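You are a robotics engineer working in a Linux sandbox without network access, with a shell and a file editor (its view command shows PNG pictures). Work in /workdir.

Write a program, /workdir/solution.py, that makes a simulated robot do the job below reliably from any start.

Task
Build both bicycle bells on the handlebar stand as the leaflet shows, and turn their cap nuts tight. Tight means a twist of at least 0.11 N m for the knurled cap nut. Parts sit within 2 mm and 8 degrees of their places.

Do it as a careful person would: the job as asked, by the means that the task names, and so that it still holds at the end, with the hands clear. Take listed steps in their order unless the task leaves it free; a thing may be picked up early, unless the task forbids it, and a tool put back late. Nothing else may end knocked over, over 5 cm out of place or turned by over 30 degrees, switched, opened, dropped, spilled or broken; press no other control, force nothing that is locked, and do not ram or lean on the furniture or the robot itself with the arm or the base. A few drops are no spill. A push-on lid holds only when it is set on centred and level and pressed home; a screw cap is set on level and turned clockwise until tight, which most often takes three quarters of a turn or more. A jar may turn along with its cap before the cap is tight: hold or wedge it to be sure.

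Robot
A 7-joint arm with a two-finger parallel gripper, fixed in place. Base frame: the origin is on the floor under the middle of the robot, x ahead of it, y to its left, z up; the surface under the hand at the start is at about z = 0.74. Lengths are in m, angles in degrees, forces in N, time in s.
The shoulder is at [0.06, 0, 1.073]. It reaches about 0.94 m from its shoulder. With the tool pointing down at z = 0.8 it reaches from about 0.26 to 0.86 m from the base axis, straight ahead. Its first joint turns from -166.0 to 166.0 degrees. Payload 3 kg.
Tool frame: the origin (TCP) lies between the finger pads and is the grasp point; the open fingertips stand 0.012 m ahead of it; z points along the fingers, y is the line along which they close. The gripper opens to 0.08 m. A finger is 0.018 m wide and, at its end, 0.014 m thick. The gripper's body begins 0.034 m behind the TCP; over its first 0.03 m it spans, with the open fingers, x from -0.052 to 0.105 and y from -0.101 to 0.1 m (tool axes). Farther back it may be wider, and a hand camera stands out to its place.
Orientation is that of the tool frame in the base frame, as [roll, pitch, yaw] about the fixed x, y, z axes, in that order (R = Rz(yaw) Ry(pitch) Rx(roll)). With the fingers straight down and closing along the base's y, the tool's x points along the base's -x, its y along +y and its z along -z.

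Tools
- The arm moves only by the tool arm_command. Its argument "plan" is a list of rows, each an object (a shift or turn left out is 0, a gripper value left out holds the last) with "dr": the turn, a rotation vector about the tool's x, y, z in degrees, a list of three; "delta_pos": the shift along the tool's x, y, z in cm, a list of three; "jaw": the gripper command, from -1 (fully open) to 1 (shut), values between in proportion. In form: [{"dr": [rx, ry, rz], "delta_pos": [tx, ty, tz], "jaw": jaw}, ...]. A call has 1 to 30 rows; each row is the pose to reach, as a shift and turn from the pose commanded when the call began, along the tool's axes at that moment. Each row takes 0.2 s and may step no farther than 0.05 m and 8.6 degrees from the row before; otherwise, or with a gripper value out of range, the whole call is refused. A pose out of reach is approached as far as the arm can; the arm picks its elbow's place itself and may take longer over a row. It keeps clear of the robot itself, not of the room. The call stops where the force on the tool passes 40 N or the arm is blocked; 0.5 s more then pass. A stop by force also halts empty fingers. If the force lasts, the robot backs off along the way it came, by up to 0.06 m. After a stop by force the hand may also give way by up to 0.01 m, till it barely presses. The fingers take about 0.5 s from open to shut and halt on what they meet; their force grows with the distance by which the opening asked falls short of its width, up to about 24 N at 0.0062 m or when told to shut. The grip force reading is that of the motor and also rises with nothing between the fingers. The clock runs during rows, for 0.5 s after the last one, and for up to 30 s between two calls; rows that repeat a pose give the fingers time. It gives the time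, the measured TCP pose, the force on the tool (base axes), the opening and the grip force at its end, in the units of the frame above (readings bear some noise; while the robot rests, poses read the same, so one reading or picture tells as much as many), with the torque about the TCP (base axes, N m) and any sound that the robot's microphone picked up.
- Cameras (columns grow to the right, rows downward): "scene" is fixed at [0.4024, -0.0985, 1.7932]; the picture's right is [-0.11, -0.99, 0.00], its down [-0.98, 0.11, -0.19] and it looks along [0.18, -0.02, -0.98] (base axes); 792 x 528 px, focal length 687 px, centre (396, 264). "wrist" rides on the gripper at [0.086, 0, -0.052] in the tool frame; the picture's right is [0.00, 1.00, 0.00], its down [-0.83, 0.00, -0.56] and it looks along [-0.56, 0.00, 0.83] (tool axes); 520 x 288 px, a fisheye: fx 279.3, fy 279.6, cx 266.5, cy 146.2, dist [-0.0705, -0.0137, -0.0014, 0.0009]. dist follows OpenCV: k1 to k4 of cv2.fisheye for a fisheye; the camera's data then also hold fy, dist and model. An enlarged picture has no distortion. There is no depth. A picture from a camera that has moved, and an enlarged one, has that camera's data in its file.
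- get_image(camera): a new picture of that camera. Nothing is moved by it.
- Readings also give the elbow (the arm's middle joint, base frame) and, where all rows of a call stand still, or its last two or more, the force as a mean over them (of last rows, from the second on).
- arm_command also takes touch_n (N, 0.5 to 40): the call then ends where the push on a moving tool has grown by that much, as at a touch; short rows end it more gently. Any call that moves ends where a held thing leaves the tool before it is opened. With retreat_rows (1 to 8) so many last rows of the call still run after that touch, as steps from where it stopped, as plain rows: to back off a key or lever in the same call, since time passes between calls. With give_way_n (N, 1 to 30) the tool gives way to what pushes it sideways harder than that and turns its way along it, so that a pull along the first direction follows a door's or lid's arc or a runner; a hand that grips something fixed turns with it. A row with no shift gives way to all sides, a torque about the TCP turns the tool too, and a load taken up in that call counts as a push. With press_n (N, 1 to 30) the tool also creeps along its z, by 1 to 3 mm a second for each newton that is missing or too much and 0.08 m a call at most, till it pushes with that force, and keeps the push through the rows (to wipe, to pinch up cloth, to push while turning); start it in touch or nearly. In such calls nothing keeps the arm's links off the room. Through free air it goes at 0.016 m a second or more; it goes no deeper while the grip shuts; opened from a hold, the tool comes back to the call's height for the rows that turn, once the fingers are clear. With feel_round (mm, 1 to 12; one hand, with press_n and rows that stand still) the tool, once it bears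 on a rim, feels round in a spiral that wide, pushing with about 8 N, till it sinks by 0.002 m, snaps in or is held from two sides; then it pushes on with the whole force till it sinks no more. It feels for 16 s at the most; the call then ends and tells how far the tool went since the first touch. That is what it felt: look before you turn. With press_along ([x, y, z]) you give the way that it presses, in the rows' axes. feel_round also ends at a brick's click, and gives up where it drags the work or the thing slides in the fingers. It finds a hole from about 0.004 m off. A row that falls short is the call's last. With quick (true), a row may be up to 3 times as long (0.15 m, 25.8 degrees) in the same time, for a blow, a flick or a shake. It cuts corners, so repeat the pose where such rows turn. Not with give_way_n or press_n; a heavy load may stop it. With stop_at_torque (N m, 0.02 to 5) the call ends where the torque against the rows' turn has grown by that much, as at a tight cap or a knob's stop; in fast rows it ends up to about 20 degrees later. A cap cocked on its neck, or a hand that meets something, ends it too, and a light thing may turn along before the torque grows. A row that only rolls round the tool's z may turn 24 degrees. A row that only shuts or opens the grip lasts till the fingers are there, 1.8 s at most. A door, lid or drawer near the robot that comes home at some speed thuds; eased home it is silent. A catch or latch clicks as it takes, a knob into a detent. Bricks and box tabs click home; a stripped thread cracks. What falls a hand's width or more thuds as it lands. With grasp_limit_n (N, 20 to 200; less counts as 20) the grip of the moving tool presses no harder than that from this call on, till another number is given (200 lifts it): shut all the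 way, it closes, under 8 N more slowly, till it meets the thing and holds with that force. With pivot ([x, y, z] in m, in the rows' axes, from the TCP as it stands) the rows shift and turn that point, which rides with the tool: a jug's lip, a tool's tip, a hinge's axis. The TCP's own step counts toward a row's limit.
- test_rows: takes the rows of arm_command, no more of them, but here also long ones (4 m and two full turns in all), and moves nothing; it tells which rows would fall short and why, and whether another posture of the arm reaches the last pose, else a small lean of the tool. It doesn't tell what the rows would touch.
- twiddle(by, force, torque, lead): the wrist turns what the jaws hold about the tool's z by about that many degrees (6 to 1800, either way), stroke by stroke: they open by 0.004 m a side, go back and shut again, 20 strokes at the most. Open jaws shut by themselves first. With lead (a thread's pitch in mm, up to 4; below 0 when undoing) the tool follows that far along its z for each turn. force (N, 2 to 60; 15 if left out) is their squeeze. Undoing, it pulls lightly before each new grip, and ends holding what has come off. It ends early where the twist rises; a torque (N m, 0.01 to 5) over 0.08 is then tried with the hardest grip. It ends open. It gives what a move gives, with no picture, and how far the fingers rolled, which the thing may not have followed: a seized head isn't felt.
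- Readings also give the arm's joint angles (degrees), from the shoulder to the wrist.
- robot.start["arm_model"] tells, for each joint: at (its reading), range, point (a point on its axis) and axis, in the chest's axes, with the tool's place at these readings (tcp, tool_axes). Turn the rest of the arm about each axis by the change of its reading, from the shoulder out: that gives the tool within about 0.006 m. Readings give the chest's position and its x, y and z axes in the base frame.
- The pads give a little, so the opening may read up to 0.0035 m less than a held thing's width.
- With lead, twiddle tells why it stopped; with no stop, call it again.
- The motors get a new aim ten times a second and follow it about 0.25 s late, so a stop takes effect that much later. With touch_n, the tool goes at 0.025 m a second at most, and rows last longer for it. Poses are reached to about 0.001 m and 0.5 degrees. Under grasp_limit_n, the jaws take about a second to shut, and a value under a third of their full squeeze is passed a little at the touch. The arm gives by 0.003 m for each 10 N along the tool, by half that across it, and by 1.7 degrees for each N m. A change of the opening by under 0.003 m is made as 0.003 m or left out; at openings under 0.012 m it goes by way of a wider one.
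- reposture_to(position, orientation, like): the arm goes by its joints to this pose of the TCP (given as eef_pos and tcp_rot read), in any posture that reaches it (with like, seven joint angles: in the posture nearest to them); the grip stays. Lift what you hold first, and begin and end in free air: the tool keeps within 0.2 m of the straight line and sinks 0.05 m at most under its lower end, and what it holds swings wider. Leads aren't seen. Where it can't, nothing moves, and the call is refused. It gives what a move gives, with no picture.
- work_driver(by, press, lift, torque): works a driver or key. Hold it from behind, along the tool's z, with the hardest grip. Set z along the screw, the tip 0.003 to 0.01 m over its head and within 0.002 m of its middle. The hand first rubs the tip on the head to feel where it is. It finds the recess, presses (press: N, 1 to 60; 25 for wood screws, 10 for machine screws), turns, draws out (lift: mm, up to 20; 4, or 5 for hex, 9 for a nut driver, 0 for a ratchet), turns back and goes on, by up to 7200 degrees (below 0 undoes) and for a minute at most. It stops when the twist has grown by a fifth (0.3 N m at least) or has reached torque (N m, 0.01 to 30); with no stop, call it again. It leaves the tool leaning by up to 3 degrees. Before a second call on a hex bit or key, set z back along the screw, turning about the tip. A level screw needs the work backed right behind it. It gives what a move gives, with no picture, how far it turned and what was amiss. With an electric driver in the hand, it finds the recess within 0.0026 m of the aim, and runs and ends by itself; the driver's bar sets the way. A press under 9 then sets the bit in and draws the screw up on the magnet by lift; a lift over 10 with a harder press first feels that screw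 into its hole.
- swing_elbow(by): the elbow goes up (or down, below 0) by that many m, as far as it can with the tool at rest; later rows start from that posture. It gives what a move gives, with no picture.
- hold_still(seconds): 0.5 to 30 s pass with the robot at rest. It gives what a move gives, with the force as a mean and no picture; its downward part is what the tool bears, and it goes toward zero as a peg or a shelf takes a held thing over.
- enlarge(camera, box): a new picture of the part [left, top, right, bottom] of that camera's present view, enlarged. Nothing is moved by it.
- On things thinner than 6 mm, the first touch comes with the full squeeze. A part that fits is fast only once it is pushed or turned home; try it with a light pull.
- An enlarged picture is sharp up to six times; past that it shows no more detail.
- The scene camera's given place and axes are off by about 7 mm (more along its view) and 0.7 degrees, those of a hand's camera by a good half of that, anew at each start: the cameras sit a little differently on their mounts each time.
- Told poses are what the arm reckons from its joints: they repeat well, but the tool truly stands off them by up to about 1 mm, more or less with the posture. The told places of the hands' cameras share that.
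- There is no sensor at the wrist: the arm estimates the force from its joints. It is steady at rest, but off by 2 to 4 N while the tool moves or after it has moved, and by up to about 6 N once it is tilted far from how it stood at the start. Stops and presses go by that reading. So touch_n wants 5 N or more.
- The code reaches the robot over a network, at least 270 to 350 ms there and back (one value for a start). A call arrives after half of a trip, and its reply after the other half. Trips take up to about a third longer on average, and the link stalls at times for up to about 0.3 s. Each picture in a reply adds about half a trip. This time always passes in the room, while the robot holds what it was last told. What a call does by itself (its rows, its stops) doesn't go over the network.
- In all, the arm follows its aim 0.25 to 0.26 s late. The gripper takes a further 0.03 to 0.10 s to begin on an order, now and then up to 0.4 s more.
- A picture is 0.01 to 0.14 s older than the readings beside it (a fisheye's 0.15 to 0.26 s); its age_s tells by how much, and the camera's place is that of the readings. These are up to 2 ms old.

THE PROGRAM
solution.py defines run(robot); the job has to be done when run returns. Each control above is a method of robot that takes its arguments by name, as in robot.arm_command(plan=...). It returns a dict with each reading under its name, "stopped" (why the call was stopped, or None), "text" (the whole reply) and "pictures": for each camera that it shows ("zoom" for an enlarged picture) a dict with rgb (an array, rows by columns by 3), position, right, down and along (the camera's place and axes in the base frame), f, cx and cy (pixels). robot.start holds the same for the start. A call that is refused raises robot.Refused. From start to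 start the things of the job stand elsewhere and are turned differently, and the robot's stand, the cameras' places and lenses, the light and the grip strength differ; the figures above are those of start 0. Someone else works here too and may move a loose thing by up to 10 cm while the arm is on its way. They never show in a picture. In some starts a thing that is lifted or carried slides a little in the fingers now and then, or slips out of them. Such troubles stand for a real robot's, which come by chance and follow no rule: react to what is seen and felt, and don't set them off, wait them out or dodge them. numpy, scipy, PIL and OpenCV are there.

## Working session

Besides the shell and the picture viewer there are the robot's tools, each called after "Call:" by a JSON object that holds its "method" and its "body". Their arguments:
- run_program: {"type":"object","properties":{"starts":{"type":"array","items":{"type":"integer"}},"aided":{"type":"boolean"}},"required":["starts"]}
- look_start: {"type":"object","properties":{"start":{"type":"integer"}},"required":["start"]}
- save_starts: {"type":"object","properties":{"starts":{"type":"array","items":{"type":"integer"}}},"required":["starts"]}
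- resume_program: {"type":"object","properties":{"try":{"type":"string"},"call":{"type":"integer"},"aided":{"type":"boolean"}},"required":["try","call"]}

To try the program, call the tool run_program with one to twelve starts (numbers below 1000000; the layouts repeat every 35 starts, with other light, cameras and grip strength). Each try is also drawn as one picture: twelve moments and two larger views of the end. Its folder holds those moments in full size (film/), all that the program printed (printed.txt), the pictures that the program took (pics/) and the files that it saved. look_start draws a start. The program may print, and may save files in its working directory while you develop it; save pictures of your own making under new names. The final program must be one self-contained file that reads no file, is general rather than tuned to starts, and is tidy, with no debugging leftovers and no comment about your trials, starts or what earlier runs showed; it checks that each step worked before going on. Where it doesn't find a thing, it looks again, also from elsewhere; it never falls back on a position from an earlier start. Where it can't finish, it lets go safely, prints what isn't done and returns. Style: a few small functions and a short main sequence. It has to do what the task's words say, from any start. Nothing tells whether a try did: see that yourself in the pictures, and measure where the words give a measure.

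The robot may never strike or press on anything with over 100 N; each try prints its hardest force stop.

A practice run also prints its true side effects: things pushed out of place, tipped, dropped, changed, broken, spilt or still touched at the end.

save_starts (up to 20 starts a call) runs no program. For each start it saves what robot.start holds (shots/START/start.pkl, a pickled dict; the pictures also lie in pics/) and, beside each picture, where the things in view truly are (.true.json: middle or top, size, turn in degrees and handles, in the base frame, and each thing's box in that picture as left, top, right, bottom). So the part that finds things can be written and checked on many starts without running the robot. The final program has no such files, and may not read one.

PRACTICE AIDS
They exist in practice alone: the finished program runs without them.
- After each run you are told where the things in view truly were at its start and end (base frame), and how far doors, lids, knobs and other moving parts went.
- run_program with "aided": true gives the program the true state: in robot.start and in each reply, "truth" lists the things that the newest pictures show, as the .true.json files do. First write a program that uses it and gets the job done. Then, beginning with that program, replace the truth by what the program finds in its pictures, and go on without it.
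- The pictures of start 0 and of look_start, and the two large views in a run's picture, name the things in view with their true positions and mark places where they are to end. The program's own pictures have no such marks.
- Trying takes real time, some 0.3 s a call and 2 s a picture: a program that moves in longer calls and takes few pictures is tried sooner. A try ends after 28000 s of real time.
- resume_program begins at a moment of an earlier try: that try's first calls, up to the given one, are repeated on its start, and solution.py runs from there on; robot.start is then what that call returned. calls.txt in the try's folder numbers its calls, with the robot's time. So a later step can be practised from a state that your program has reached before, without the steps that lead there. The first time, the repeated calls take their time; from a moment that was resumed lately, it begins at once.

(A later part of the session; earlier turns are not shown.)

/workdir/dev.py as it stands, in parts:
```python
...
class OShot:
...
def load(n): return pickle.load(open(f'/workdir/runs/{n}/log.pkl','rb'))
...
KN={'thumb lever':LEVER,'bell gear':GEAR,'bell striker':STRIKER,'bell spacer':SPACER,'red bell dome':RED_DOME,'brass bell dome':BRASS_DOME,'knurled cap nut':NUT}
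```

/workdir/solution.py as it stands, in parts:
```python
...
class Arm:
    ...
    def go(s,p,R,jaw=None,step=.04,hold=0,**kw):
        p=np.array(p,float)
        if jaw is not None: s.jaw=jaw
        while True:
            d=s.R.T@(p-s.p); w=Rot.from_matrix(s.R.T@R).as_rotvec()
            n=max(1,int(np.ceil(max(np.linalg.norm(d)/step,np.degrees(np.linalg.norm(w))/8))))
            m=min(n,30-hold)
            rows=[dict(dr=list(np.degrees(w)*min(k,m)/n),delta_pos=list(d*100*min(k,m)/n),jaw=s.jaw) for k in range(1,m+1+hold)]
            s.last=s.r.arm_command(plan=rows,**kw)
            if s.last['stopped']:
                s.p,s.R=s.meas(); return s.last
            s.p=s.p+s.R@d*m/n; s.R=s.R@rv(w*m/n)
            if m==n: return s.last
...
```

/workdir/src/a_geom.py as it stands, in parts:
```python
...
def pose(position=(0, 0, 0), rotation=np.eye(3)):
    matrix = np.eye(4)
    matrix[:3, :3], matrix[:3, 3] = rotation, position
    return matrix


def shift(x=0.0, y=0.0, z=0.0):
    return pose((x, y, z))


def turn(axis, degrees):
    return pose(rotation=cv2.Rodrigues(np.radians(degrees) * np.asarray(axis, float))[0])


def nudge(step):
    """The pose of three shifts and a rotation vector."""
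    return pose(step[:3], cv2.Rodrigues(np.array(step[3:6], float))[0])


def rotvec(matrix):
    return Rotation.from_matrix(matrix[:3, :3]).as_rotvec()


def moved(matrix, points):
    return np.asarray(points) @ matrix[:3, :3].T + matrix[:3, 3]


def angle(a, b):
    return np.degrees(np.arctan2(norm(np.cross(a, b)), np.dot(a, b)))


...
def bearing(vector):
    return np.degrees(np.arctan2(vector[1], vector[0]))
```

View /workdir/start0/pics/000_scene.png

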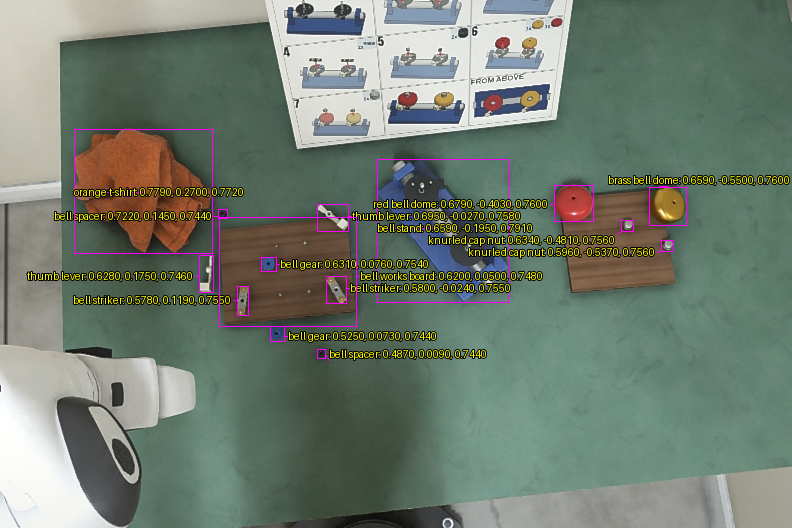

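```bash
cd /workdir; cat t_pose.py; cat shape.py; cat m_parts.py; cat m_stand.py; cat mont.py; ls v runs; cat summ2.py
```

```text
from dev import *
H=pickle.load(open('H.pkl','rb')); out={}
for st in map(int,sys.argv[1:]):
    L=load(f'007_start{st}'); table=table_colour(OShot(L[14]).smooth); ims=[]
    for i in range(17,len(L),4):
        t=L[i]['truth']; k=KN[t['name']]; S=[dress(OShot(p,H[st]),table) for p in L[i:i+4]]
        t0=time.time(); g=np.array([*t['centre'][:2],.752])+[.004,-.003,0]
        T,sh,ag=find_pose(k,S[:2],g); dt=time.time()-t0
        T2,sh2=refine(k,S,T,(1,1,.7,.5,.4,.3)); out[st,i]=T2
        print(st,i,'%-12s'%k.name,'tilt %3d -> %5.1f %5.1f'%(t['tilt'],tilt(T),tilt(T2)),'err',((moved(T2,k.middle)-t['centre'])/MM).round(1),'low %.1f'%(moved(T2,k.corners)[:,2].min()*1e3-740),'2v4',((moved(T,k.middle)-moved(T2,k.middle))/MM).round(2),'share %.2f %.2f ag %.2f t %.1f'%(sh,sh2,ag,dt))
        ims+=[overlay(S[2],[(k.solids,inv(S[2].camera)@T,())],2,240),cv2.resize(PAL[S[1].labels][60:460,60:460],(240,240))]
    mont(ims,f'v/p{st}.png',8)
    pickle.dump(out,open(f'poses{st}.pkl','wb'))
from dev import *
from scipy.spatial import cKDTree
def shapefit(make,P,free,scenes,place,spread,reaches=(1,.7,.5,.4,.4,.3)):
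    """make(P)->dict name->solids ; scenes: (shot,name,blockers)"""
    P=dict(P); x=np.zeros(len(spread)); spread=np.array(spread,float)
    for reach in reaches:
        M=make(P); Ts=place(x)
        pairs=[match_edges(s,M[n],T,b,reach*MM) for (s,n,b),T in zip(scenes,Ts)]
        cl=np.concatenate([p[3] for p in pairs])
        def mis(v):
            return np.concatenate([((pixels(s,moved(T,p[0]))-p[1])*p[2]).sum(1)*moved(T,p[0])[:,2]/s.focal/MM for (s,_,_),T,p in zip(scenes,place(v),pairs)])
        m=mis(x); J=[(mis(x+d)-m)/1e-6 for d in np.eye(len(x))*1e-6]
        for k in free:
            Q=dict(P); Q[k]+=.05; M2=make(Q); col=[]
            for (s,n,b),T,p in zip(scenes,Ts,pairs):
                if all(a.corners.shape==c.corners.shape and np.allclose(a.corners,c.corners,atol=1e-9) for a,c in zip(M[n],M2[n])): col.append(np.zeros(len(p[0]))); continue
                A,D=visible_edges(M2[n],T,b); a=pixels(s,moved(T,A)); t=pixels(s,moved(T,A+D*1e-4))-a; t/=norm(t,axis=1)[:,None]+1e-12
                u=pixels(s,moved(T,p[0])); sc=moved(T,p[0])[:,2]/s.focal/MM
                A0,D0=visible_edges(M[n],T,b); t0=pixels(s,moved(T,A0+D0*1e-4))-u; t0/=norm(t0,axis=1)[:,None]+1e-12
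                f=lambda A,t:np.c_[A/MM,(t[:,0]**2-t[:,1]**2),2*t[:,0]*t[:,1]]
                _,i=cKDTree(f(A,t)).query(f(A0,t0))
                nn=t[i]+t0*np.sign((t[i]*t0).sum(1))[:,None]; nn=nn@[[0,1],[-1,0]]; nn/=norm(nn,axis=1)[:,None]+1e-12; nn*=np.sign((nn*p[2]).sum(1))[:,None]
                d=((a[i]-u)*nn).sum(1)*sc/.05; d[abs(d)>2.5]=0; col.append(d)
            J.append(np.concatenate(col))
        J=np.stack(J,1); sp=np.r_[spread,np.ones(len(free))*.15]; x0=np.r_[x,np.zeros(len(free))]; step=np.zeros(len(sp)); sc=.3*reach
        for _ in range(5):
            w=cl/(1+((m+J@step)/sc)**2)**2/(3*sc)**2
            step=-np.linalg.solve(J.T*w@J+np.diag(sp**-2),J.T*w@m+x0/sp**2)
        x=x+step[:len(x)]
        for k,d in zip(free,step[len(x):]): P[k]+=d
    r=m+J@step
    print('share',(cl*np.exp(-(r/.25)**2)).mean(),'rms',np.sqrt((w*r*r).sum()/w.sum()),{k:round(float(P[k]),2) for k in free})
    return P,x
from shape import *
H=pickle.load(open('H.pkl','rb')); LL={s:load(f'007_start{s}') for s in H}
def lever(P):
    a,b=P['sw'],P['s0']
    return [block((P['b0'],P['b1']),(-P['bw'],P['bw']),(0,P['bh']),PALE,P['br']),
      slab([(P['b1']-1,-P['aw']),(-3,-P['aw']),(-3,P['aw']),(P['b1']-1,P['aw'])],0,P['ah'],PALE),
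      slab([(3,-b),(P['sl'],-a),(P['sl'],a),(3,b)],0,P['sh'],PALE),
      turned([(P['hr'],0),(P['hr'],P['hh'])],PALE),hole(P['o'],P['hh']),hole(P['o'],0)]
def gear(P):
    return [turned([(P['R'],P['z']),(P['R'],P['h'])],BLUE),turned([(P['r'],0),(P['r'],P['z'])],BLUE),hole(P['o'],P['h']),hole(P['o'],0)]
def striker(P):
    l,w=P['l'],P['w']
    return [slab([(-l,-w),(l,-w),(l,w),(-l,w)],P['z0'],P['z1'],PALE),turned([(P['r'],0),(P['r'],P['z0'])],MIRROR),turned([(P['R'],P['y0']),(P['R'],P['y1'])],PALE),hole(P['o'],P['y1']),hole(P['o'],0)]+[turned([(r,P['z1']),(r,h)],c,(s*P['wx'],0)) for s in(-1,1) for r,h,c in((P['wr'],P['wz'],YELLOW),(P['vr'],P['vz'],PALE))]
def spacer(P): return [turned([(P['R'],0),(P['R'],P['h'])],DARK),hole(P['o'],P['h']),hole(P['o'],0)]
def nut(P): return [turned([(P['R'],0),(P['R'],P['z'])],MIRROR),turned([(P['r1'],P['z']),(P['r2'],P['z2']),(.1,P['h'])],PALE),hole(P['o'],0)]
def dome(P): return [turned([(P['r0'],0),(P['r1'],6),(P['r2'],11),(P['r3'],15),(P['r4'],18),(P['r5'],20),(P['r6'],21.3),(5,22)],RED,sharp=False,spacing=1),hole(P['o'],P['oz'])]
K=dict(lever=(lever,dict(b0=-38,b1=-24,bw=7,bh=16,br=2,aw=3.2,ah=3,sw=3.8,s0=2.2,sl=16.5,sh=3,hr=4.2,hh=7,o=2.2),(-10.5,0,8),[(0,33),(25,53),(5,53),(0,57),(5,57)]),
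 gear=(gear,dict(R=9.7,r=3.6,z=4,h=8,o=2.4),(0,0,4),[(0,45),(25,49),(25,57),(5,41),(5,45)]),
 striker=(striker,dict(l=21,w=5.3,z0=5,z1=7,r=4.3,R=6.2,y0=5,y1=8,o=2.9,wx=17,wr=4.9,wz=8.5,vr=1.8,vz=9.5),(0,0,4.8),[(0,29),(0,53),(5,33),(25,33)]),
 spacer=(spacer,dict(R=6,h=8,o=2.9),(0,0,4),[(0,37),(0,49),(25,37),(25,41),(5,49),(5,61)]),
 nut=(nut,dict(R=7.3,z=9,r1=7,r2=5.2,z2=11.5,h=13,o=2.6),(0,0,6.5),[(0,17),(0,21),(25,29),(5,17),(5,21)]),
 dome=(dome,dict(r0=28.5,r1=28.5,r2=27.8,r3=25.8,r4=22,r5=17,r6=11,o=2.9,oz=22),(0,0,11),[(25,21),(25,25),(5,25),(5,29)]))
res={}; ims=[]
for name in sys.argv[1:]:
    mk,P,mid,data=K[name]; T0=[]; sc=[]
    for st,i in data:
        S=[OShot(p,H[st]) for p in LL[st][i:i+4]]; t=LL[st][i]['truth']; best=None; M=mk(P)
        for yaw in (t['yaw'],t['yaw']+180,t['yaw']+90,t['yaw']+270)[:4 if name=='spacer' else 2 if name=='lever' else 1]:
          for tl in {t['tilt'],-t['tilt']}:
            T=shift(*t['centre'])@turn(Z,yaw)@turn(X,tl)@shift(*(-np.array(mid)*MM))
            x,sh=fit([(s,M,()) for s in S],lambda x:[inv(s.camera)@T@nudge(x) for s in S],[.002]*3+[.01,.01,.03],(2,2,1.5,1,.7,.5))
            if best is None or sh>best[0]: best=sh,T@nudge(x)
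        T0.append(best[1]); sc+=[(s,0,(),len(T0)-1) for s in S]
    place=lambda x:[inv(s.camera)@T0[k]@nudge(x[6*k:6*k+6]) for s,_,_,k in sc]
    P,x=shapefit(lambda P:[mk(P)],P,[k for k in P],[s[:3] for s in sc],place,([.001]*3+[.01]*3)*len(T0),(1.5,1.5,1,1,.7,.5,.4,.4))
    print(name,[(round((T@nudge(x[6*k:6*k+6]))[2,3]*1e3-740,2),round(tilt(T@nudge(x[6*k:6*k+6])),1)) for k,T in enumerate(T0)])
    Ts=place(x); ims+=[overlay(sc[j][0],[(mk(P),Ts[j],())],2,490) for j in (0,7,len(sc)-7,len(sc)-3)]
mont(ims,f'v/{sys.argv[1]}.png',4)
from shape import *
def make(P):
    out=[]
    for c in (-P['c'],P['c']):
        lp=np.array([c+P['lx'],P['ly']]); R=turn(Z,P['la'])[:2,:2]; z=P['z']
        f=lambda x,y:tuple(lp+R@[x,y])
        out.append([turned([(P['R'],z-P['t']),(P['R'],z)],DARK,(c,0)),
          slab([f(0,-P['tw']),f(P['tl'],-P['tw']),f(P['tl'],P['tw']),f(0,P['tw'])],z-P['t'],z,DARK),
          turned([(P['cr'],z),(P['cr'],z+P['ch'])],PALE,(c,0)),
          turned([(P['pr'],z),(P['pr'],103-P['pc']),(P['pt'],103)],PALE,(c,0)),
          ]+[turned([(P['nr'],z),(P['nr'],z+h-P['nc']),(P['nt'],z+h)],PALE,a) for a,h in ((lp,P['lh']),((c+P['gx'],P['gy']),P['gh']))]
          +[turned([(P['sr'],z),(P['sr'],z+P['sh'])],DARK,f(P['sx'],s*P['sy'])) for s in(-1,1)])
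    rest=[block((-P['bl'],P['bl']),(-P['bw'],P['bw']),(0,P['bh']),BLUE,P['br'],2)]+[block((s*P['ux']-P['ut'],s*P['ux']+P['ut']),(-P['uw'],P['uw']),(10,P['uh']),BLUE,P['ur'],1.5) for s in(-1,1)]
    t=np.linspace(0,2*np.pi,25)
    rings=[np.c_[0*t+x,P['ar']*np.cos(t),P['az']+P['ar']*np.sin(t)] for x in(-P['al'],P['al'])]
    rest.append(Solid(np.concatenate(rings),PALE,rings,2))
    return {'s':out[0]+out[1]+rest}
P=dict(c=55,lx=0,ly=-17.2,la=-123.5,z=67.5,R=26,t=3,tw=8,tl=20.7,cr=4,ch=4,pr=2.5,pc=1.5,pt=1.4,nr=2,nc=1,nt=1,lh=9,gh=9,gx=14.7,gy=5.3,sr=1.4,sh=3.5,sx=16,sy=6.6,bl=110,bw=45,bh=14,br=2,ux=99,ut=6,uw=15,uh=66,ur=2,ar=11,az=50,al=115)
if __name__=='__main__':
    L=load('007_start0'); S=[OShot(p) for p in L[4:17]]
    S0=shift(.65885,-.19498,.74)@turn(Z,31.47)
    h0=inv(nudge(np.r_[np.array([-2.67,-25.477+44.5*.561,38.9-44.5*.828])*MM,np.radians([-.641,.105,.117])]))
    place=lambda x:[inv(s.told@h0@nudge(x[:6]))@S0@nudge([x[6],x[7],0,0,0,x[8]]) for s in S]
    x=np.zeros(9)
    if len(sys.argv)>1:
        P,x=shapefit(make,P,[k for k in P if k not in('br','ur')],[(s,'s',()) for s in S],place,[.01]*9,(3,2,2,1.5,1,.7,.5,.4,.4))
        pickle.dump((P,h0@nudge(x[:6])),open('stand.pkl','wb')); print((h0@nudge(x[:6]))[:3,3]/MM,np.degrees(rotvec(h0@nudge(x[:6]))))
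    M=make(P)['s']
    mont([overlay(S[i],[(M,place(x)[i],())],1.25) for i in (0,2,4,7,10,11)],'v/m.png',3)
import sys,pickle,numpy as np
from PIL import Image,ImageDraw
def mont(ims,out,cols=3,scale=1,labels=None):
    w=max(i.shape[1] for i in ims);h=max(i.shape[0] for i in ims)
    w=int(w*scale);h=int(h*scale)
    M=Image.new('RGB',(w*cols,h*((len(ims)+cols-1)//cols)))
    for k,i in enumerate(ims):
        I=Image.fromarray(np.clip(i,0,255).astype(np.uint8)).convert('RGB')
        if scale!=1: I=I.resize((int(I.width*scale),int(I.height*scale)),Image.LANCZOS)
        ImageDraw.Draw(I).text((3,3),str(labels[k] if labels else k),fill=(255,255,0))
        M.paste(I,(w*(k%cols),h*(k//cols)))
    M.save(out)
if __name__=='__main__':
    L=pickle.load(open(sys.argv[1],'rb'))
    idx=eval(sys.argv[2]) if len(sys.argv)>2 else range(len(L))
    mont([L[i]['rgb'] for i in idx],'v/m.png',int(sys.argv[3]) if len(sys.argv)>3 else 3,float(sys.argv[4]) if len(sys.argv)>4 else 1,[f"{i} {L[i].get('tag','')}" for i in idx])
runs:
002_start1
004_start4
005_start0
006_start4
007_start0
007_start25
007_start5

v:
f.png
leaf.png
lever.png
m.png
m0.png
m1.png
m2.png
p0.png
p25.png
p5.png
parts.png
spacer.png
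import json,pickle,numpy as np,collections
D=collections.defaultdict(list)
for s in range(35):
    t=json.load(open(f'shots/{s}/pics/000_scene.true.json'))['things']
    t2=json.load(open(f'shots/{s}/pics/000_wrist.true.json'))['things']
    for x in t2:
        if not any(y['centre']==x['centre'] for y in t): t.append(x)
    d=pickle.load(open(f'shots/{s}/start.pkl','rb'))
    st=[x for x in t if x['name']=='bell stand'][0]
    c=st['centre']
    print(s,len([x for x in t if 'board' not in x['name'] and 'shirt' not in x['name']]),'cam',d['pictures']['scene']['position'],'stand',c[:2],st['yaw'],'rel',round((st['yaw']-np.degrees(np.arctan2(c[1],c[0]-.06))+180)%360-180), 'rmax %.2f'%max(np.hypot(x['centre'][0]-.06,x['centre'][1]) for x in t if 'shirt' not in x['name']), st['foot_top_z'])
    for x in t: D[x['name']].append((x.get('tilt'),s,x['centre'][2]))
for k,v in D.items():
    if 'shirt' in k or 'board' in k or 'stand' in k: continue
    print(k,len(v),'flat:',len([a for a in v if a[0]==0]),[f'{a[0]}(s{a[1]},{a[2]})' for a in sorted(v) if a[0]!=0])
print(D.keys())
```

```bash
cd /workdir; export OMP_NUM_THREADS=1 OPENBLAS_NUM_THREADS=1; cat > t1.py <<'E'
from dev import *
H=pickle.load(open('H.pkl','rb'))
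for st in (5,25):
  L=load(f'007_start{st}'); P=pickle.load(open(f'poses{st}.pkl','rb'))
  print(H[st][:3,3]/MM,np.degrees(rotvec(H[st])))
  for i in range(17,len(L),4):
    t=L[i]['truth']; k=KN[t['name']]; T=P[st,i]
    print(i,k.name,t['centre'],((moved(T,k.middle)-t['centre'])/MM).round(1),np.round(L[i]['q']),np.round(L[i+2]['q']))
    for p in L[i:i+4:3]:
        s=OShot(p); m=inv(s.tool)@s.told
        print('      mount',m[:3,3]/MM,np.degrees(rotvec(m)),p['f'],p['cx'],p['cy'])
print(L[0]['all'])
E
python t1.py; cat runs/007_start5/printed.txt | head -20; cat runs/007_start5/calls.txt | cut -c1-200 | sed -n 1,12p
```

```text
[-3.266  3.247 -5.403] [ 0.102  0.006 -0.081]
17 cap nut [0.551, -0.339, 0.756] [ 0.5 -0.8 -0.1] [-32.  30.  -2. 117.   2.  33.  59.] [-56.  32.  22. 116. -20.  35. -47.]
      mount [ 87.13    0.328 -51.449] [-26.852 -26.844  86.967] 1650.6 257.7 192.8
      mount [ 86.964   0.182 -51.6  ] [-26.822 -26.825  87.053] 1508.7 265.6 871.5
21 cap nut [0.547, -0.304, 0.756] [ 0.5 -0.7  0.1] [-37.  28.   5. 122.  -4.  31.  63.] [-60.  31.  28. 121. -26.  34. -42.]
      mount [ 86.848   0.376 -52.097] [-26.772 -26.808  87.011] 1647.9 257.3 190.4
      mount [ 86.993   0.397 -51.449] [-26.786 -26.847  87.019] 1508.7 267.9 873.4
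25 brass dome [0.582, -0.225, 0.761] [ 0.4 -0.5 -0.6] [-39.  24.  15. 123. -11.  33.  68.] [-61.  30.  37. 122. -29.  38. -40.]
      mount [ 87.263   0.158 -51.5  ] [-26.769 -26.827  86.897] 936.1 266.0 296.4
      mount [ 87.193   0.561 -51.846] [-26.727 -26.789  87.042] 832.1 263.2 612.4
29 red dome [0.658, -0.225, 0.761] [ 0.7 -0.1  1.5] [-36.  34.  16. 107. -13.  41.  68.] [-56.  41.  38. 105. -35.  46. -39.]
      mount [ 87.271   0.27  -51.547] [-26.787 -26.889  87.018] 935.2 263.9 296.1
      mount [ 86.766   0.516 -51.549] [-26.68  -26.852  87.117] 832.1 259.4 612.2
33 striker [0.629, 0.202, 0.755] [ 0.8 -0.3  0.1] [-10.  33.  30. 114. -26.  39.  77.] [-28.  43.  50. 112. -45.  47. -32.]
      mount [ 86.848   0.371 -51.4  ] [-26.836 -26.793  86.963] 936.9 263.4 296.1
      mount [ 87.029   0.509 -51.351] [-26.828 -26.835  87.023] 832.7 260.0 612.5
37 striker [0.533, 0.191, 0.747] [ 0.2 -0.6 -0.7] [-16.  23.  35. 134. -27.  30.  79.] [-37.  34.  56. 132. -49.  38. -26.]
      mount [ 86.91    0.384 -51.801] [-26.816 -26.777  87.03 ] 936.1 258.4 295.4
      mount [ 87.197   0.343 -51.696] [-26.787 -26.798  87.096] 832.7 260.4 612.7
41 gear [0.662, 0.263, 0.754] [ 0.8 -0.5 -0.2] [ -4.  44.  31. 101. -31.  44.  79.] [-18.  53.  49.  99. -49.  52. -32.]
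      mount [ 86.781   0.039 -51.6  ] [-26.814 -26.805  86.948] 1647.9 269.9 202.6
      mount [ 87.111   0.38  -51.799] [-26.753 -26.801  87.035] 1506.5 259.8 875.6
45 gear [0.463, 0.187, 0.744] [-0.1 -2.3 -2.1] [-94. -28. 127. 143.  52.  29.  23.] [-115.  -19.  145.  146.   32.   21.  -83.]
      mount [ 86.981   0.418 -51.397] [-26.781 -26.85   86.918] 1647.9 261.5 194.6
      mount [ 87.015   0.266 -51.552] [-26.915 -26.779  87.025] 1511.0 251.3 867.8
49 spacer [0.493, 0.259, 0.744] [-0.1 -2.7 -3.4] [-98. -33. 133. 133.  47.  33.  28.] [-110.  -27.  145.  134.   34.   28.  -84.]
      mount [ 86.963   0.569 -51.547] [-26.734 -26.808  86.94 ] 1647.9 261.5 203.0
      mount [ 87.212   0.457 -51.652] [-26.766 -26.804  87.073] 1508.7 262.5 866.5
53 thumb lever [0.592, 0.319, 0.758] [-0.1 -3.1 -3.1] [-101.  -50.  127.  108.   53.   50.   29.] [-114.  -41.  143.  109.   36.   42.  -82.]
      mount [ 86.95    0.207 -51.6  ] [-26.772 -26.756  86.973] 936.9 265.3 229.0
      mount [ 87.395   0.129 -51.448] [-26.813 -26.859  87.029] 832.7 256.6 612.7
57 thumb lever [0.621, 0.388, 0.746] [ 0.1 -3.2 -2.7] [-104.  -59.  129.   91.   53.   56.   32.] [-114.  -51.  143.   93.   38.   49.  -81.]
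      mount [ 87.22    0.318 -51.652] [-26.756 -26.835  86.969] 936.9 262.5 231.1
      mount [ 86.947   0.311 -51.697] [-26.81  -26.835  87.13 ] 834.1 255.4 608.8
61 spacer [0.546, 0.356, 0.746] [ 0.8 -3.4 -3.5] [-92. -52. 125. 111.  57.  50.  25.] [-106.  -40.  142.  113.   38.   40.  -84.]
      mount [ 87.237   0.452 -51.601] [-26.815 -26.812  87.038] 1650.6 264.5 204.6
      mount [ 87.504   0.531 -51.795] [-26.819 -26.829  87.056] 1513.3 255.5 869.4
[-1.818  2.109 -0.159] [ 0.013 -0.009 -0.211]
17 cap nut [0.585, -0.389, 0.747] [28.  19.9 23.5] [-14.  42. -25. 102.  25.  42.  45.] [-35.  39.  -2. 103.   2.  38. -62.]
      mount [ 87.042   0.328 -51.697] [-26.807 -26.731  87.036] 1650.6 257.7 196.6
      mount [ 87.253   0.147 -51.6  ] [-26.853 -26.846  87.06 ] 1508.7 262.5 871.5
21 brass dome [0.631, -0.287, 0.761] [-0.7  0.7  0.9] [-10.  34. -18. 107.  16.  41.  50.] [-31.  33.   4. 107.  -3.  40. -58.]
      mount [ 86.817   0.383 -51.748] [-26.775 -26.744  87.005] 935.2 260.6 294.7
      mount [ 87.624   0.312 -51.547] [-26.871 -26.9    87.05 ] 832.7 261.7 612.7
25 red dome [0.714, -0.302, 0.761] [-0.1  0.3 -9.3] [-13.  47. -15.  84.  14.  51.  52.] [-30.  46.   6.  84.  -6.  50. -57.]
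      mount [ 86.716   0.443 -52.048] [-26.79  -26.736  87.031] 936.9 259.1 293.3
      mount [ 87.518   0.118 -51.395] [-26.86  -26.873  87.115] 833.4 260.7 613.0
29 cap nut [0.586, -0.223, 0.746] [-0.2  0.5 -0.2] [-11.  26. -11. 123.   9.  32.  54.] [-35.  26.  12. 122. -10.  32. -53.]
      mount [ 87.227   0.466 -51.557] [-26.791 -26.813  86.991] 1647.9 259.8 325.0
      mount [ 86.928   0.549 -51.451] [-26.759 -26.869  87.075] 1491.1 257.9 910.0
33 striker [0.661, 0.081, 0.745] [-0.2 -0.1 -1.5] [  2.  30.   6. 114.  -5.  35.  64.] [-18.  34.  26. 114. -24.  38. -44.]
      mount [ 86.971   0.132 -51.749] [-26.813 -26.753  86.983] 936.1 259.3 293.5
      mount [ 87.527   0.386 -51.348] [-26.83  -26.816  87.06 ] 832.7 257.9 612.7
37 spacer [0.708, 0.125, 0.754] [-0.5  0.3 -0.9] [  3.  37.   9. 101.  -8.  42.  65.] [-16.  42.  30. 100. -28.  46. -43.]
      mount [ 86.84    0.266 -51.349] [-26.772 -26.783  86.969] 1650.6 260.2 316.7
      mount [ 87.286   0.42  -51.995] [-26.795 -26.792  87.067] 1491.1 260.2 914.9
41 spacer [0.54, 0.132, 0.744] [-0.4 -0.1 -0.7] [ -5.  19.  19. 137. -14.  26.  70.] [-29.  24.  41. 136. -34.  30. -36.]
      mount [ 86.944   0.262 -51.597] [-26.863 -26.782  86.996] 1650.6 263.6 312.5
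      mount [ 87.189   0.703 -51.397] [-26.776 -26.914  87.077] 1493.3 261.4 909.1
45 striker [0.584, 0.148, 0.746] [-0.4  0.1  0.5] [ -8.  25.  23. 128. -19.  31.  73.] [-31.  32.  45. 126. -39.  36. -33.]
      mount [ 86.838   0.284 -51.501] [-26.786 -26.793  87.046] 936.1 258.4 289.9
      mount [ 86.975   0.389 -51.601] [-26.813 -26.849  87.069] 833.4 258.5 613.0
49 gear [0.729, 0.202, 0.754] [-0.4  0.4 -0.4] [ -1.  48.  22.  90. -22.  47.  72.] [-16.  55.  41.  88. -42.  54. -38.]
      mount [ 86.921   0.188 -51.552] [-26.787 -26.808  86.996] 1647.9 263.2 198.8
      mount [ 87.663   0.681 -51.593] [-26.862 -26.893  87.129] 1513.3 264.8 862.5
53 thumb lever [0.661, 0.259, 0.758] [-1.   0.  -0.2] [  1.  41.  25. 102. -24.  42.  74.] [-16.  50.  45. 100. -44.  50. -34.]
      mount [ 87.141   0.37  -51.595] [-26.846 -26.776  87.021] 935.2 258.6 221.6
      mount [ 86.713   0.336 -51.3  ] [-26.784 -26.875  87.096] 833.4 258.9 611.3
57 gear [0.538, 0.22, 0.744] [-0.5  0.6  0.1] [ -7.  28.  29. 130. -28.  28.  80.] [-28.  38.  50. 128. -51.  37. -26.]
      mount [ 86.974   0.573 -51.801] [-26.815 -26.731  87.038] 1647.9 257.3 194.6
      mount [ 87.054   0.36  -51.553] [-26.768 -26.806  87.084] 1508.7 261.0 869.6
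61 thumb lever [0.58, 0.277, 0.754] [-0.5 -0.2  0.1] [ -3.  35.  31. 117. -29.  36.  80.] [-21.  45.  50. 115. -51.  45. -28.]
      mount [ 86.857   0.109 -51.797] [-26.85  -26.739  87.017] 935.2 259.6 219.2
      mount [ 87.193   0.483 -51.603] [-26.799 -26.821  87.028] 834.8 256.8 608.7
[{'name': 'bell stand', 'centre': [0.675, -0.063, 0.791], 'size': [0.23, 0.09, 0.103], 'yaw': -62.0, 'tilt': 0, 'foot_top_z': [0.74, 0.843]}, {'name': 'thumb lever', 'centre': [0.58, 0.277, 0.754], 'size': [0.055, 0.014, 0.016], 'yaw': -155.0, 'tilt': 15, 'foot_top_z': [0.74, 0.769]}, {'name': 'bell gear', 'centre': [0.538, 0.22, 0.744], 'size': [0.02, 0.019, 0.008], 'yaw': 52.0, 'tilt': 0, 'foot_top_z': [0.74, 0.748]}, {'name': 'bell striker', 'centre': [0.584, 0.148, 0.746], 'size': [0.044, 0.013, 0.01], 'yaw': -132.0, 'tilt': 18, 'foot_top_z': [0.735, 0.756]}, {'name': 'bell spacer', 'centre': [0.54, 0.132, 0.744], 'size': [0.012, 0.012, 0.008], 'yaw': -66.0, 'tilt': 0, 'foot_top_z': [0.74, 0.748]}, {'name': 'red bell dome', 'centre': [0.714, -0.302, 0.761], 'size': [0.058, 0.057, 0.022], 'yaw': 61.0, 'tilt': 0, 'foot_top_z': [0.75, 0.772]}, {'name': 'thumb lever', 'centre': [0.661, 0.259, 0.758], 'size': [0.055, 0.014, 0.016], 'yaw': -134.0, 'tilt': 0, 'foot_top_z': [0.75, 0.766]}, {'name': 'bell gear', 'centre': [0.729, 0.202, 0.754], 'size': [0.02, 0.019, 0.008], 'yaw': -48.0, 'tilt': 0, 'foot_top_z': [0.75, 0.758]}, {'name': 'bell striker', 'centre': [0.661, 0.081, 0.745], 'size': [0.044, 0.013, 0.01], 'yaw': 18.0, 'tilt': 180, 'foot_top_z': [0.74, 0.749]}, {'name': 'bell spacer', 'centre': [0.708, 0.125, 0.754], 'size': [0.012, 0.012, 0.008], 'yaw': 90.0, 'tilt': 0, 'foot_top_z': [0.75, 0.758]}, {'name': 'brass bell dome', 'centre': [0.631, -0.287, 0.761], 'size': [0.058, 0.057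, 0.022], 'yaw': -5.0, 'tilt': 0, 'foot_top_z': [0.75, 0.772]}, {'name': 'knurled cap nut', 'centre': [0.585, -0.389, 0.747], 'size': [0.015, 0.015, 0.013], 'yaw': 168.0, 'tilt': 89, 'foot_top_z': [0.738, 0.757]}, {'name': 'knurled cap nut', 'centre': [0.586, -0.223, 0.746], 'size': [0.015, 0.015, 0.013], 'yaw': 96.0, 'tilt': 0, 'foot_top_z': [0.74, 0.753]}, {'name': 'bell works board', 'centre': [0.67, 0.2, 0.748], 'size': [0.2, 0.15, 0.016], 'yaw': -90.0, 'tilt': 0, 'foot_top_z': [0.74, 0.756]}]
1 2.9 s arm_command
2 3.2 s get_image
3 5.1 s arm_command
4 6.8 s arm_command
5 7.1 s enlarge
6 9.2 s arm_command
7 9.6 s enlarge
8 11.7 s arm_command
9 12.0 s enlarge
10 14.1 s arm_command
11 14.4 s enlarge
12 17.7 s arm_command
```

```bash
cd /workdir; export OMP_NUM_THREADS=1 OPENBLAS_NUM_THREADS=1
cat > t1.py <<'E'
from dev import *
import json
A=[]
for s in range(35):
    t=json.load(open(f'shots/{s}/pics/000_scene.true.json'))['things']
    for x in json.load(open(f'shots/{s}/pics/000_wrist.true.json'))['things']:
        if not any(y['centre']==x['centre'] for y in t): t.append(x)
    d=pickle.load(open(f'shots/{s}/start.pkl','rb'))
    P=np.array([x['centre'] for x in t if x['name'] in KN]); r=np.hypot(P[:,0]-.06,P[:,1]); az=np.degrees(np.arctan2(P[:,1],P[:,0]-.06))
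    D=norm(P[:,None,:2]-P[None,:,:2],axis=2)+np.eye(len(P))
    st=[x for x in t if x['name']=='bell stand'][0]; S=inv(shift(*st['centre'])@turn(Z,st['yaw']))
    ds=norm(np.maximum(abs(moved(S,P)[:,:2])-[.11,.045],0),axis=1).min()
    oth=[(x['name'],x['centre'][:2],x['size'],x['yaw']) for x in t if x['name'] not in KN and 'board' not in x['name'] and 'stand' not in x['name'] and 'shirt' not in x['name']]
    print(s,len(P),'r %.2f %.2f az %d %d mind %.0f dstand %.0f'%(r.min(),r.max(),az.min(),az.max(),D.min()*1e3,ds*1e3),d['eef_pos'],d['chest position'],oth)
print(d['arm_model']); print(d.keys())
E
python t1.py; cat m_fing.py
```

```text
0 12 r 0.43 0.81 az -45 17 mind 64 dstand 81 [0.4381, 0.2087, 1.0222] [0.0, -0.0002, 1.0731] []
1 12 r 0.56 0.84 az 13 68 mind 44 dstand 99 [0.4755, 0.0949, 1.0392] [-0.0001, -0.0, 1.0732] []
2 12 r 0.54 0.78 az 18 71 mind 45 dstand 70 [0.4372, 0.2108, 1.0821] [-0.0, 0.0002, 1.0729] []
3 12 r 0.45 0.77 az -43 22 mind 56 dstand 67 [0.306, -0.3767, 1.0903] [-0.0, -0.0002, 1.073] []
4 12 r 0.62 0.86 az -31 24 mind 36 dstand 42 [0.5029, -0.0461, 1.0733] [0.0001, 0.0, 1.0732] []
5 12 r 0.44 0.68 az -34 36 mind 35 dstand 96 [0.3604, -0.2528, 0.9996] [-0.0001, 0.0001, 1.0731] []
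6 12 r 0.58 0.82 az 17 70 mind 33 dstand 79 [0.3165, 0.4097, 1.0035] [0.0001, -0.0, 1.0727] []
7 12 r 0.50 0.79 az 8 70 mind 44 dstand 137 [0.0396, 0.3885, 1.0635] [0.0001, 0.0001, 1.073] []
8 12 r 0.58 0.76 az 14 76 mind 51 dstand 100 [0.3896, 0.0378, 1.0799] [-0.0, -0.0, 1.073] []
9 12 r 0.51 0.81 az 10 67 mind 51 dstand 84 [0.2384, 0.3266, 1.0106] [0.0, 0.0, 1.073] []
10 12 r 0.55 0.84 az 10 65 mind 50 dstand 140 [0.4872, -0.0222, 1.0914] [0.0, 0.0, 1.0729] []
11 12 r 0.57 0.86 az -26 22 mind 44 dstand 84 [0.513, 0.0836, 1.007] [0.0, 0.0, 1.0732] []
12 12 r 0.50 0.77 az 10 70 mind 45 dstand 123 [0.0426, 0.3758, 1.0846] [0.0, 0.0, 1.073] []
13 12 r 0.52 0.77 az 6 67 mind 59 dstand 69 [0.4679, -0.0285, 1.0666] [0.0001, 0.0004, 1.0728] []
14 12 r 0.51 0.80 az 16 67 mind 52 dstand 66 [0.1672, 0.3786, 1.0527] [0.0, 0.0002, 1.073] []
15 12 r 0.52 0.77 az 14 78 mind 41 dstand 83 [0.4776, 0.205, 1.0549] [-0.0003, 0.0001, 1.0729] []
16 12 r 0.52 0.77 az 11 62 mind 53 dstand 92 [0.0685, 0.5019, 0.9968] [0.0001, -0.0, 1.0729] []
17 12 r 0.49 0.78 az 14 63 mind 57 dstand 61 [0.448, 0.0764, 1.0747] [-0.0001, 0.0, 1.0729] []
18 12 r 0.59 0.89 az 15 68 mind 41 dstand 64 [0.3075, 0.4678, 1.102] [0.0001, -0.0, 1.0731] []
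19 12 r 0.52 0.76 az 16 74 mind 50 dstand 45 [0.3901, 0.4005, 1.023] [0.0001, 0.0, 1.0731] [('bell leaflet', [0.729, 0.621], [0.42, 0.193, 0.265], -47.0)]
20 12 r 0.53 0.78 az 12 72 mind 45 dstand 98 [0.398, 0.1, 1.0944] [-0.0, 0.0001, 1.073] []
21 12 r 0.63 0.86 az 21 69 mind 45 dstand 47 [0.0609, 0.4894, 1.0402] [-0.0001, 0.0, 1.073] []
22 12 r 0.52 0.76 az 12 72 mind 35 dstand 77 [0.5194, 0.0506, 0.9971] [0.0002, 0.0002, 1.0731] []
23 12 r 0.55 0.76 az 20 80 mind 48 dstand 60 [0.1796, 0.377, 1.0392] [0.0001, 0.0, 1.0728] []
24 12 r 0.55 0.85 az 12 70 mind 40 dstand 59 [0.0884, 0.5156, 1.0892] [0.0, 0.0, 1.0728] []
25 12 r 0.50 0.72 az -36 28 mind 47 dstand 26 [0.4253, 0.0443, 1.0489] [0.0002, 0.0001, 1.073] []
26 12 r 0.52 0.84 az 9 67 mind 47 dstand 75 [0.4571, 0.1653, 1.0105] [0.0002, 0.0, 1.0731] []
27 12 r 0.50 0.77 az 16 75 mind 41 dstand 95 [0.369, 0.3156, 1.0602] [0.0001, -0.0001, 1.0729] []
28 12 r 0.60 0.84 az 12 69 mind 54 dstand 64 [0.368, 0.422, 1.0237] [-0.0001, 0.0001, 1.073] []
29 12 r 0.56 0.84 az 13 64 mind 52 dstand 70 [0.4256, 0.3434, 1.0624] [0.0002, -0.0002, 1.0728] []
30 12 r 0.47 0.71 az -31 30 mind 44 dstand 39 [0.3836, 0.4075, 1.0281] [0.0002, 0.0001, 1.0731] []
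31 12 r 0.43 0.81 az -49 14 mind 56 dstand 90 [0.3926, -0.3829, 1.0195] [-0.0, 0.0, 1.073] []
32 12 r 0.47 0.74 az -36 30 mind 35 dstand 105 [0.3529, 0.3331, 1.0671] [0.0001, 0.0002, 1.0729] []
33 12 r 0.49 0.76 az 10 69 mind 41 dstand 46 [0.4358, 0.3085, 1.0123] [-0.0001, -0.0001, 1.0731] []
34 12 r 0.57 0.79 az -27 29 mind 63 dstand 83 [0.4825, -0.2064, 1.1048] [0.0001, 0.0001, 1.073] []
{'at': [6.25, -17.13, -29.88, 129.62, -9.08, 65.66, -18.87], 'range': [[-164.0, 164.0], [-99.0, 99.0], [-164.0, 164.0], [6.0, 174.0], [-164.0, 164.0], [-33.0, 179.0], [-209.0, 119.0]], 'point': [[0.06, 0.0, 0.0], [0.06, 0.0, 0.0], [-0.0325, -0.0101, 0.302], [0.0399, -0.0436, 0.323], [0.3988, -0.1788, 0.2387], [0.3988, -0.1788, 0.2387], [0.4822, -0.2068, 0.1317]], 'axis': [[0.0, 0.0, 1.0], [-0.1089, 0.9941, 0.0], [-0.2929, -0.0321, 0.9556], [0.3789, 0.9137, 0.1468], [0.863, -0.2915, -0.4127], [0.3213, 0.947, 0.003], [0.0005, 0.0031, -1.0]], 'slides': [False, False, False, False, False, False, False], 'tcp': [0.4823, -0.2065, 0.0317], 'tool_axes': [[-1.0, -0.0022, -0.0005], [-0.0022, 1.0, 0.0031], [0.0005, 0.0031, -1.0]]}
dict_keys(['stopped', 'text', 'time_s', 'eef_pos', 'tcp_rot', 'wrist_force', 'wrist_torque', 'grip_width', 'gripper_force', 'joint angles', 'elbow', 'chest position', 'chest axes', 'pictures', 'arm_model'])
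from shape import *
import m_stand
PS,_=pickle.load(open('stand.pkl','rb')); M=m_stand.make(PS)['s']
def fing(P,o):
    out=[]
    for s in(-1,1):
        y=lambda v:s*(o/2+v)
        out+=[Solid([(x*P['a'],y(v),z) for x in(-1,1) for v,z in((P['i'],P['z1']),(P['b1'],P['z1']),(P['b0'],P['z0']),(P['i'],P['z0']))],DARK,[[(P['a'],y(P['b1']),P['z1']),(P['a'],y(P['b0']),P['z0'])]]),
              Solid([(x*P['a'],y(v),z) for x in(-1,1) for v,z in((P['b1']-1,P['z1']),(P['c1'],P['z1']),(P['c0'],P['z0']),(P['b0']-1,P['z0']))],PALE),
              Solid([(x*w,y(v),z) for x in(-1,1) for w,v,z in((P['a'],P['d'],P['z0']),(P['a'],P['e'],P['z0']),(10.5,P['f'],-25),(10.5,P['g'],-25))],PALE)]
    return out
H={}
for st in (0,25,5):
    L=load(f'007_start{st}'); S=[OShot(p) for p in L[4:17]]
    t=[t for t in L[0]['all'] if t['name']=='bell stand'][0]
    S0=shift(*t['centre'][:2],.74)@turn(Z,t['yaw'])
    place=lambda x:[inv(s.told@nudge(x[:6]))@S0@nudge([x[6],x[7],0,x[9],x[10],x[8]]) for s in S]
    t0=time.time()
    x,sh=fit([(s,M,()) for s in S],place,[.004]*3+[.007]*3+[.002,.002,.02,.002,.002],(6,4,3,2,1,.5))
    print(st,x[:3]/MM,np.degrees(x[3:6]),x[6:8]/MM,np.degrees(x[8:]),sh,time.time()-t0); H[st]=nudge(x[:6])
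    F=[OShot(p,H[st]) for p in L[:3]]
    P=dict(a=8.75,i=0,z1=10.8,z0=-4.6,b1=9,b0=9.1,c1=13.9,c0=14.4,d=8.1,e=15.5,f=15,g=29)
    P,_=shapefit(lambda P:{k:fing(P,s.opening/MM) for k,s in enumerate(F)},P,list(P),[(s,k,()) for k,s in enumerate(F)],lambda x:[inv(s.camera)@s.tool@shift(y=x[0]) for s in F],[1e-3],(1.5,1.5,1,1,.7,.5,.4,.4)); print('y',_/MM)
    if st==5: mont([overlay(s,[(fing(P,s.opening/MM),inv(s.camera)@s.tool@shift(y=_[0]),())],1.2)[100:] for s in F],'v/m.png',3)
pickle.dump(H,open('H.pkl','wb'))
```

```bash
cd /workdir; cat > src/f_arm.py <<'E'
# ---------------------------------------------------------------- the arm

FULLY_OPEN = 0.08
DOWN = turn(Y, 180)


def between(start, end, share):
    step = inv(start) @ end
    return start @ nudge(share * np.r_[step[:3, 3], rotvec(step)])


def spins(axis, point, radians):
    """Poses of turns about one line, one for each angle."""
    cross = np.cross(np.eye(3), axis)
    result = np.tile(np.eye(4), (len(radians), 1, 1))
    result[:, :3, :3] += np.sin(radians)[:, None, None] * cross + (1 - np.cos(radians))[:, None, None] * (cross @ cross)
    result[:, :3, 3] = point - result[:, :3, :3] @ point
    return result


class Joints:
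    """The arm's joints. The elbow is kept on top, because the tool's small errors change with the posture."""

    def __init__(self, start):
        model, chest = start["arm_model"], pose(start["chest position"], np.array(start["chest axes"]).T)
        self.zero, self.limits, self.points = np.array(model["at"]), np.array(model["range"]), moved(chest, model["point"])
        self.axes = np.array(model["axis"]) @ chest[:3, :3].T
        self.axes /= norm(self.axes, axis=1)[:, None]
        self.tool, self.shoulder = chest @ pose(model["tcp"], np.array(model["tool_axes"]).T), self.points[0]
        self.limits[[3, 5], 0] = 32, 8

    def chain(self, angles):
        """For rows of joint angles: the tool's poses and each joint's axis and point."""
        so_far, axes, points = np.tile(np.eye(4), (len(angles), 1, 1)), [], []
        for axis, point, change in zip(self.axes, self.points, np.radians(angles - self.zero).T):
            axes.append(so_far[:, :3, :3] @ axis)
            points.append(so_far[:, :3, :3] @ point + so_far[:, :3, 3])
            so_far = so_far @ spins(axis, point, change)
        return so_far @ self.tool, np.stack(axes, axis=1), np.stack(points, axis=1)

    def solve(self, tools):
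        """Joint angles for tool poses, and how many degrees each posture keeps from the limits (below 0: out of reach)."""
        tools, free = np.reshape(tools, (-1, 4, 4)), [0, 1, 3, 4, 5]
        angles = np.tile([0.0, 25, 0, 100, 0, 55, 0], (len(tools), 1))
        angles[:, 0] = bearing((tools[:, :3, 3] - 0.15 * tools[:, :3, 2] - self.shoulder).T)
        for _ in range(12):
            now, axes, points = self.chain(angles)
            miss = np.hstack([tools[:, :3, 3] - now[:, :3, 3], 0.2 * (tools[:, :3, 2] - now[:, :3, 2])])
            slopes = np.dstack([np.cross(axes, now[:, None, :3, 3] - points), 0.2 * np.cross(axes, now[:, None, :3, 2])])[:, free]
            step = np.linalg.solve(slopes @ slopes.transpose(0, 2, 1) + 1e-4 * np.eye(5), slopes @ miss[..., None])[..., 0]
            angles[:, free] += np.degrees(step * 0.5 / np.maximum(abs(step).max(axis=1, keepdims=True), 0.5))
        roll = np.degrees(np.arctan2(*[(now[:, :3, k] * tools[:, :3, 0]).sum(axis=1) for k in (1, 0)]))
        middle = self.limits[6].mean()
        angles[:, 6] = (roll - middle + 180) % 360 - 180 + middle
        room = np.minimum(angles - self.limits[:, 0], self.limits[:, 1] - angles).min(axis=1)
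        return angles, np.where(norm(miss, axis=1) < MM, room, -99)

    def facing(self, azimuth, radius, height, lean=0.0):
        """A tool pose at a distance from the shoulder's axis; the fingers point down and lean outward by so many degrees."""
        return shift(*self.shoulder[:2]) @ turn(Z, azimuth) @ shift(radius, 0, height) @ turn(Y, -lean) @ DOWN


class Arm:
    """Moves the tool and keeps the newest readings."""

    def __init__(self, robot):
        self.robot, self.joints, self.jaw = robot, Joints(robot.start), -1.0
        self.note(robot.start)

    def note(self, reply):
        self.tool = pose(reply["eef_pos"], Rotation.from_euler("xyz", reply["tcp_rot"], degrees=True).as_matrix())
        self.angles, self.opening, self.reply = np.array(reply["joint angles"]), reply["grip_width"], reply
        return not reply["stopped"]

    def rows(self, ways, **options):
        plan = [{"delta_pos": list(100 * way[:3]), "dr": list(np.degrees(way[3:])), "jaw": self.jaw} for way in ways]
        return self.note(self.robot.arm_command(plan=plan, **options))

    def move(self, target, speed=0.15, **options):
        """A straight move; tells whether it ran without a stop."""
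        while True:
            step = inv(self.tool) @ target
            way = np.r_[step[:3, 3], rotvec(step)]
            count = int(max(norm(way[:3]) / (0.2 * speed), np.degrees(norm(way[3:])) / 8)) + 1
            if count < 30:
                return self.rows([way * min(k / count, 1) for k in range(1, count + 2)], **options)
            if not self.rows([way * k / max(count, 31) for k in range(1, 31)], **options):
                return False
            if norm((inv(self.tool) @ target)[:3, 3]) > norm(way[:3]) - MM and norm(way[3:]) < 1:
                return False

    def travel(self, target):
        """A move by the joints through free air."""
        angles = self.joints.solve(target)[0][0]
        orientation = Rotation.from_matrix(target[:3, :3]).as_euler("xyz", degrees=True)
        try:
            return self.note(self.robot.reposture_to(position=list(target[:3, 3]), orientation=list(orientation), like=list(angles)))
        except self.robot.Refused:
            return False

    def set_jaws(self, opening):
        self.jaw = float(np.clip(1 - 2 * opening / FULLY_OPEN, -1, 1))
        self.rows([np.zeros(6)] * 2)
E
cat > build.py <<'E'
import glob,sys
parts=sorted(glob.glob('/workdir/src/[a-y]_*.py'))+['/workdir/'+a for a in sys.argv[1:]]
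open('/workdir/solution.py','w').write('\n\n\n'.join(open(f).read().strip() for f in parts)+'\n')
E
mkdir -p x; cat > x/survey.py <<'E'
import pickle,time
def run(robot):
    a=Arm(robot); L=[]
    def snap(tag,box=(122,0,410,288)):
        r=robot.enlarge(camera='wrist',box=list(box)); a.note(r)
        p=dict(r['pictures']['zoom']); p['tcp']=(a.tool[:3,3],a.tool[:3,:3]); p['grip']=a.opening; p['tag']=tag; p['q']=a.angles; L.append(p)
    T=robot.get_image(camera='scene')['truth']
    for az in range(-75,106,18):
        t=a.joints.facing(az,.6,1.07,-24); t0=a.reply['time_s']
        try:
            q=a.joints.solve(t); ok=a.travel(t)
        except Exception as e: print(repr(e)); raise
        d=inv(t)@a.tool
        print(az,ok,'%.1f s'%(a.reply['time_s']-t0),q[0].round(0),a.angles,(d[:3,3]*1e3).round(1),np.degrees(rotvec(d)).round(2))
        snap('survey'); d=inv(t)@a.tool; print('   ',(d[:3,3]*1e3).round(1),np.degrees(rotvec(d)).round(2))
    print(a.reply['text'])
    L[0]['all']=T; L[0]['start']={k:v for k,v in robot.start.items() if k!='pictures'}
    pickle.dump(L,open('log.pkl','wb'))
E
python build.py x/survey.py; cat > t1.py <<'E'
from dev import *
d=pickle.load(open('shots/0/start.pkl','rb')); J=Joints(d)
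for r,z,l in ((.6,1.07,-24),(.79,.76,0),(.8,.76,0),(.86,.76,15),(.89,.76,22),(.89,.76,30),(.43,.76,0),(.45,.76,0),(.5,.76,30),(.55,.76,-50),(.6,.76,-50),(.7,.76,45)):
    t=J.facing(20,r,z,l); q,m=J.solve(t); print(r,z,l,q,m,abs(J.chain(q)[0][0]-t).max().round(4))
T=[J.facing(20,.6,.76)@turn(Z,y)@turn(Y,50) for y in range(0,360,30)]
q,m=J.solve(T); print(np.c_[q,m].round(0),abs(J.chain(q)[0]-T).max())
t0=time.time(); J.solve(T*100); print(time.time()-t0); t0=time.time(); J.solve(T[0]); print(time.time()-t0)
E
OMP_NUM_THREADS=1 python t1.py
```

```text
0.6 1.07 -24 [[19.977 25.846  0.    80.177  0.008 97.986  0.006]] [48.177] 0.0
0.79 0.76 0 [[19.975 73.856  0.    45.267  0.01  60.886  0.005]] [13.267] 0.0
0.8 0.76 0 [[19.974 83.794  0.    26.886  0.01  69.241  0.006]] [-5.114] 0.0015
0.86 0.76 15 [[19.974 86.55   0.    25.824  0.009 52.488  0.007]] [-99.] 0.0133
0.89 0.76 22 [[19.976 74.177  0.    51.341  0.009 31.327  0.007]] [-99.] 0.0383
0.89 0.76 30 [[19.974 97.091  0.    13.397  0.006 38.242  0.008]] [-99.] 0.0192
0.43 0.76 0 [[ 19.982  22.785   0.    147.902   0.012   9.322   0.005]] [1.322] 0.0
0.45 0.76 0 [[ 19.982  24.324   0.    144.293   0.011  11.391   0.005]] [3.391] 0.0
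0.5 0.76 30 [[ 19.982  35.644   0.    146.347   0.009 -31.983   0.008]] [-39.983] 0.0
0.55 0.76 -50 [[19.977 59.72   0.    73.155  0.011 97.134  0.004]] [39.28] 0.0
0.6 0.76 -50 [[ 19.975  74.923   0.     44.267   0.011 110.819   0.005]] [12.267] 0.0
0.7 0.76 45 [[ 19.979  54.438   0.    109.353   0.01  -28.783   0.006]] [-36.783] 0.0
[[  20.   75.    0.   44.    0.  111.    0.   12.]
 [  13.   67.    0.   59.   18.  101.   19.   27.]
 [   9.   56.    0.   82.   36.   82.   31.   43.]
 [   8.   47.    0.  101.   58.   62.   36.   52.]
 [  12.   40.    0.  114.   89.   45.   34.   37.]
 [  17.   38.    0.  118.  129.   32.   24.   24.]
 [  20.   51.    0.  128.    0.  -49. -180.  -57.]
 [  23.   38.    0.  118. -129.   32.  -24.   24.]
 [  28.   40.    0.  114.  -89.   45.  -34.   37.]
 [  32.   47.    0.  101.  -58.   62.  -36.   52.]
 [  31.   56.    0.   82.  -36.   82.  -31.   43.]
 [  26.   67.    0.   59.  -18.  101.  -19.   27.]] 9.716521483441043e-05
0.033885955810546875
0.0035238265991210938
```

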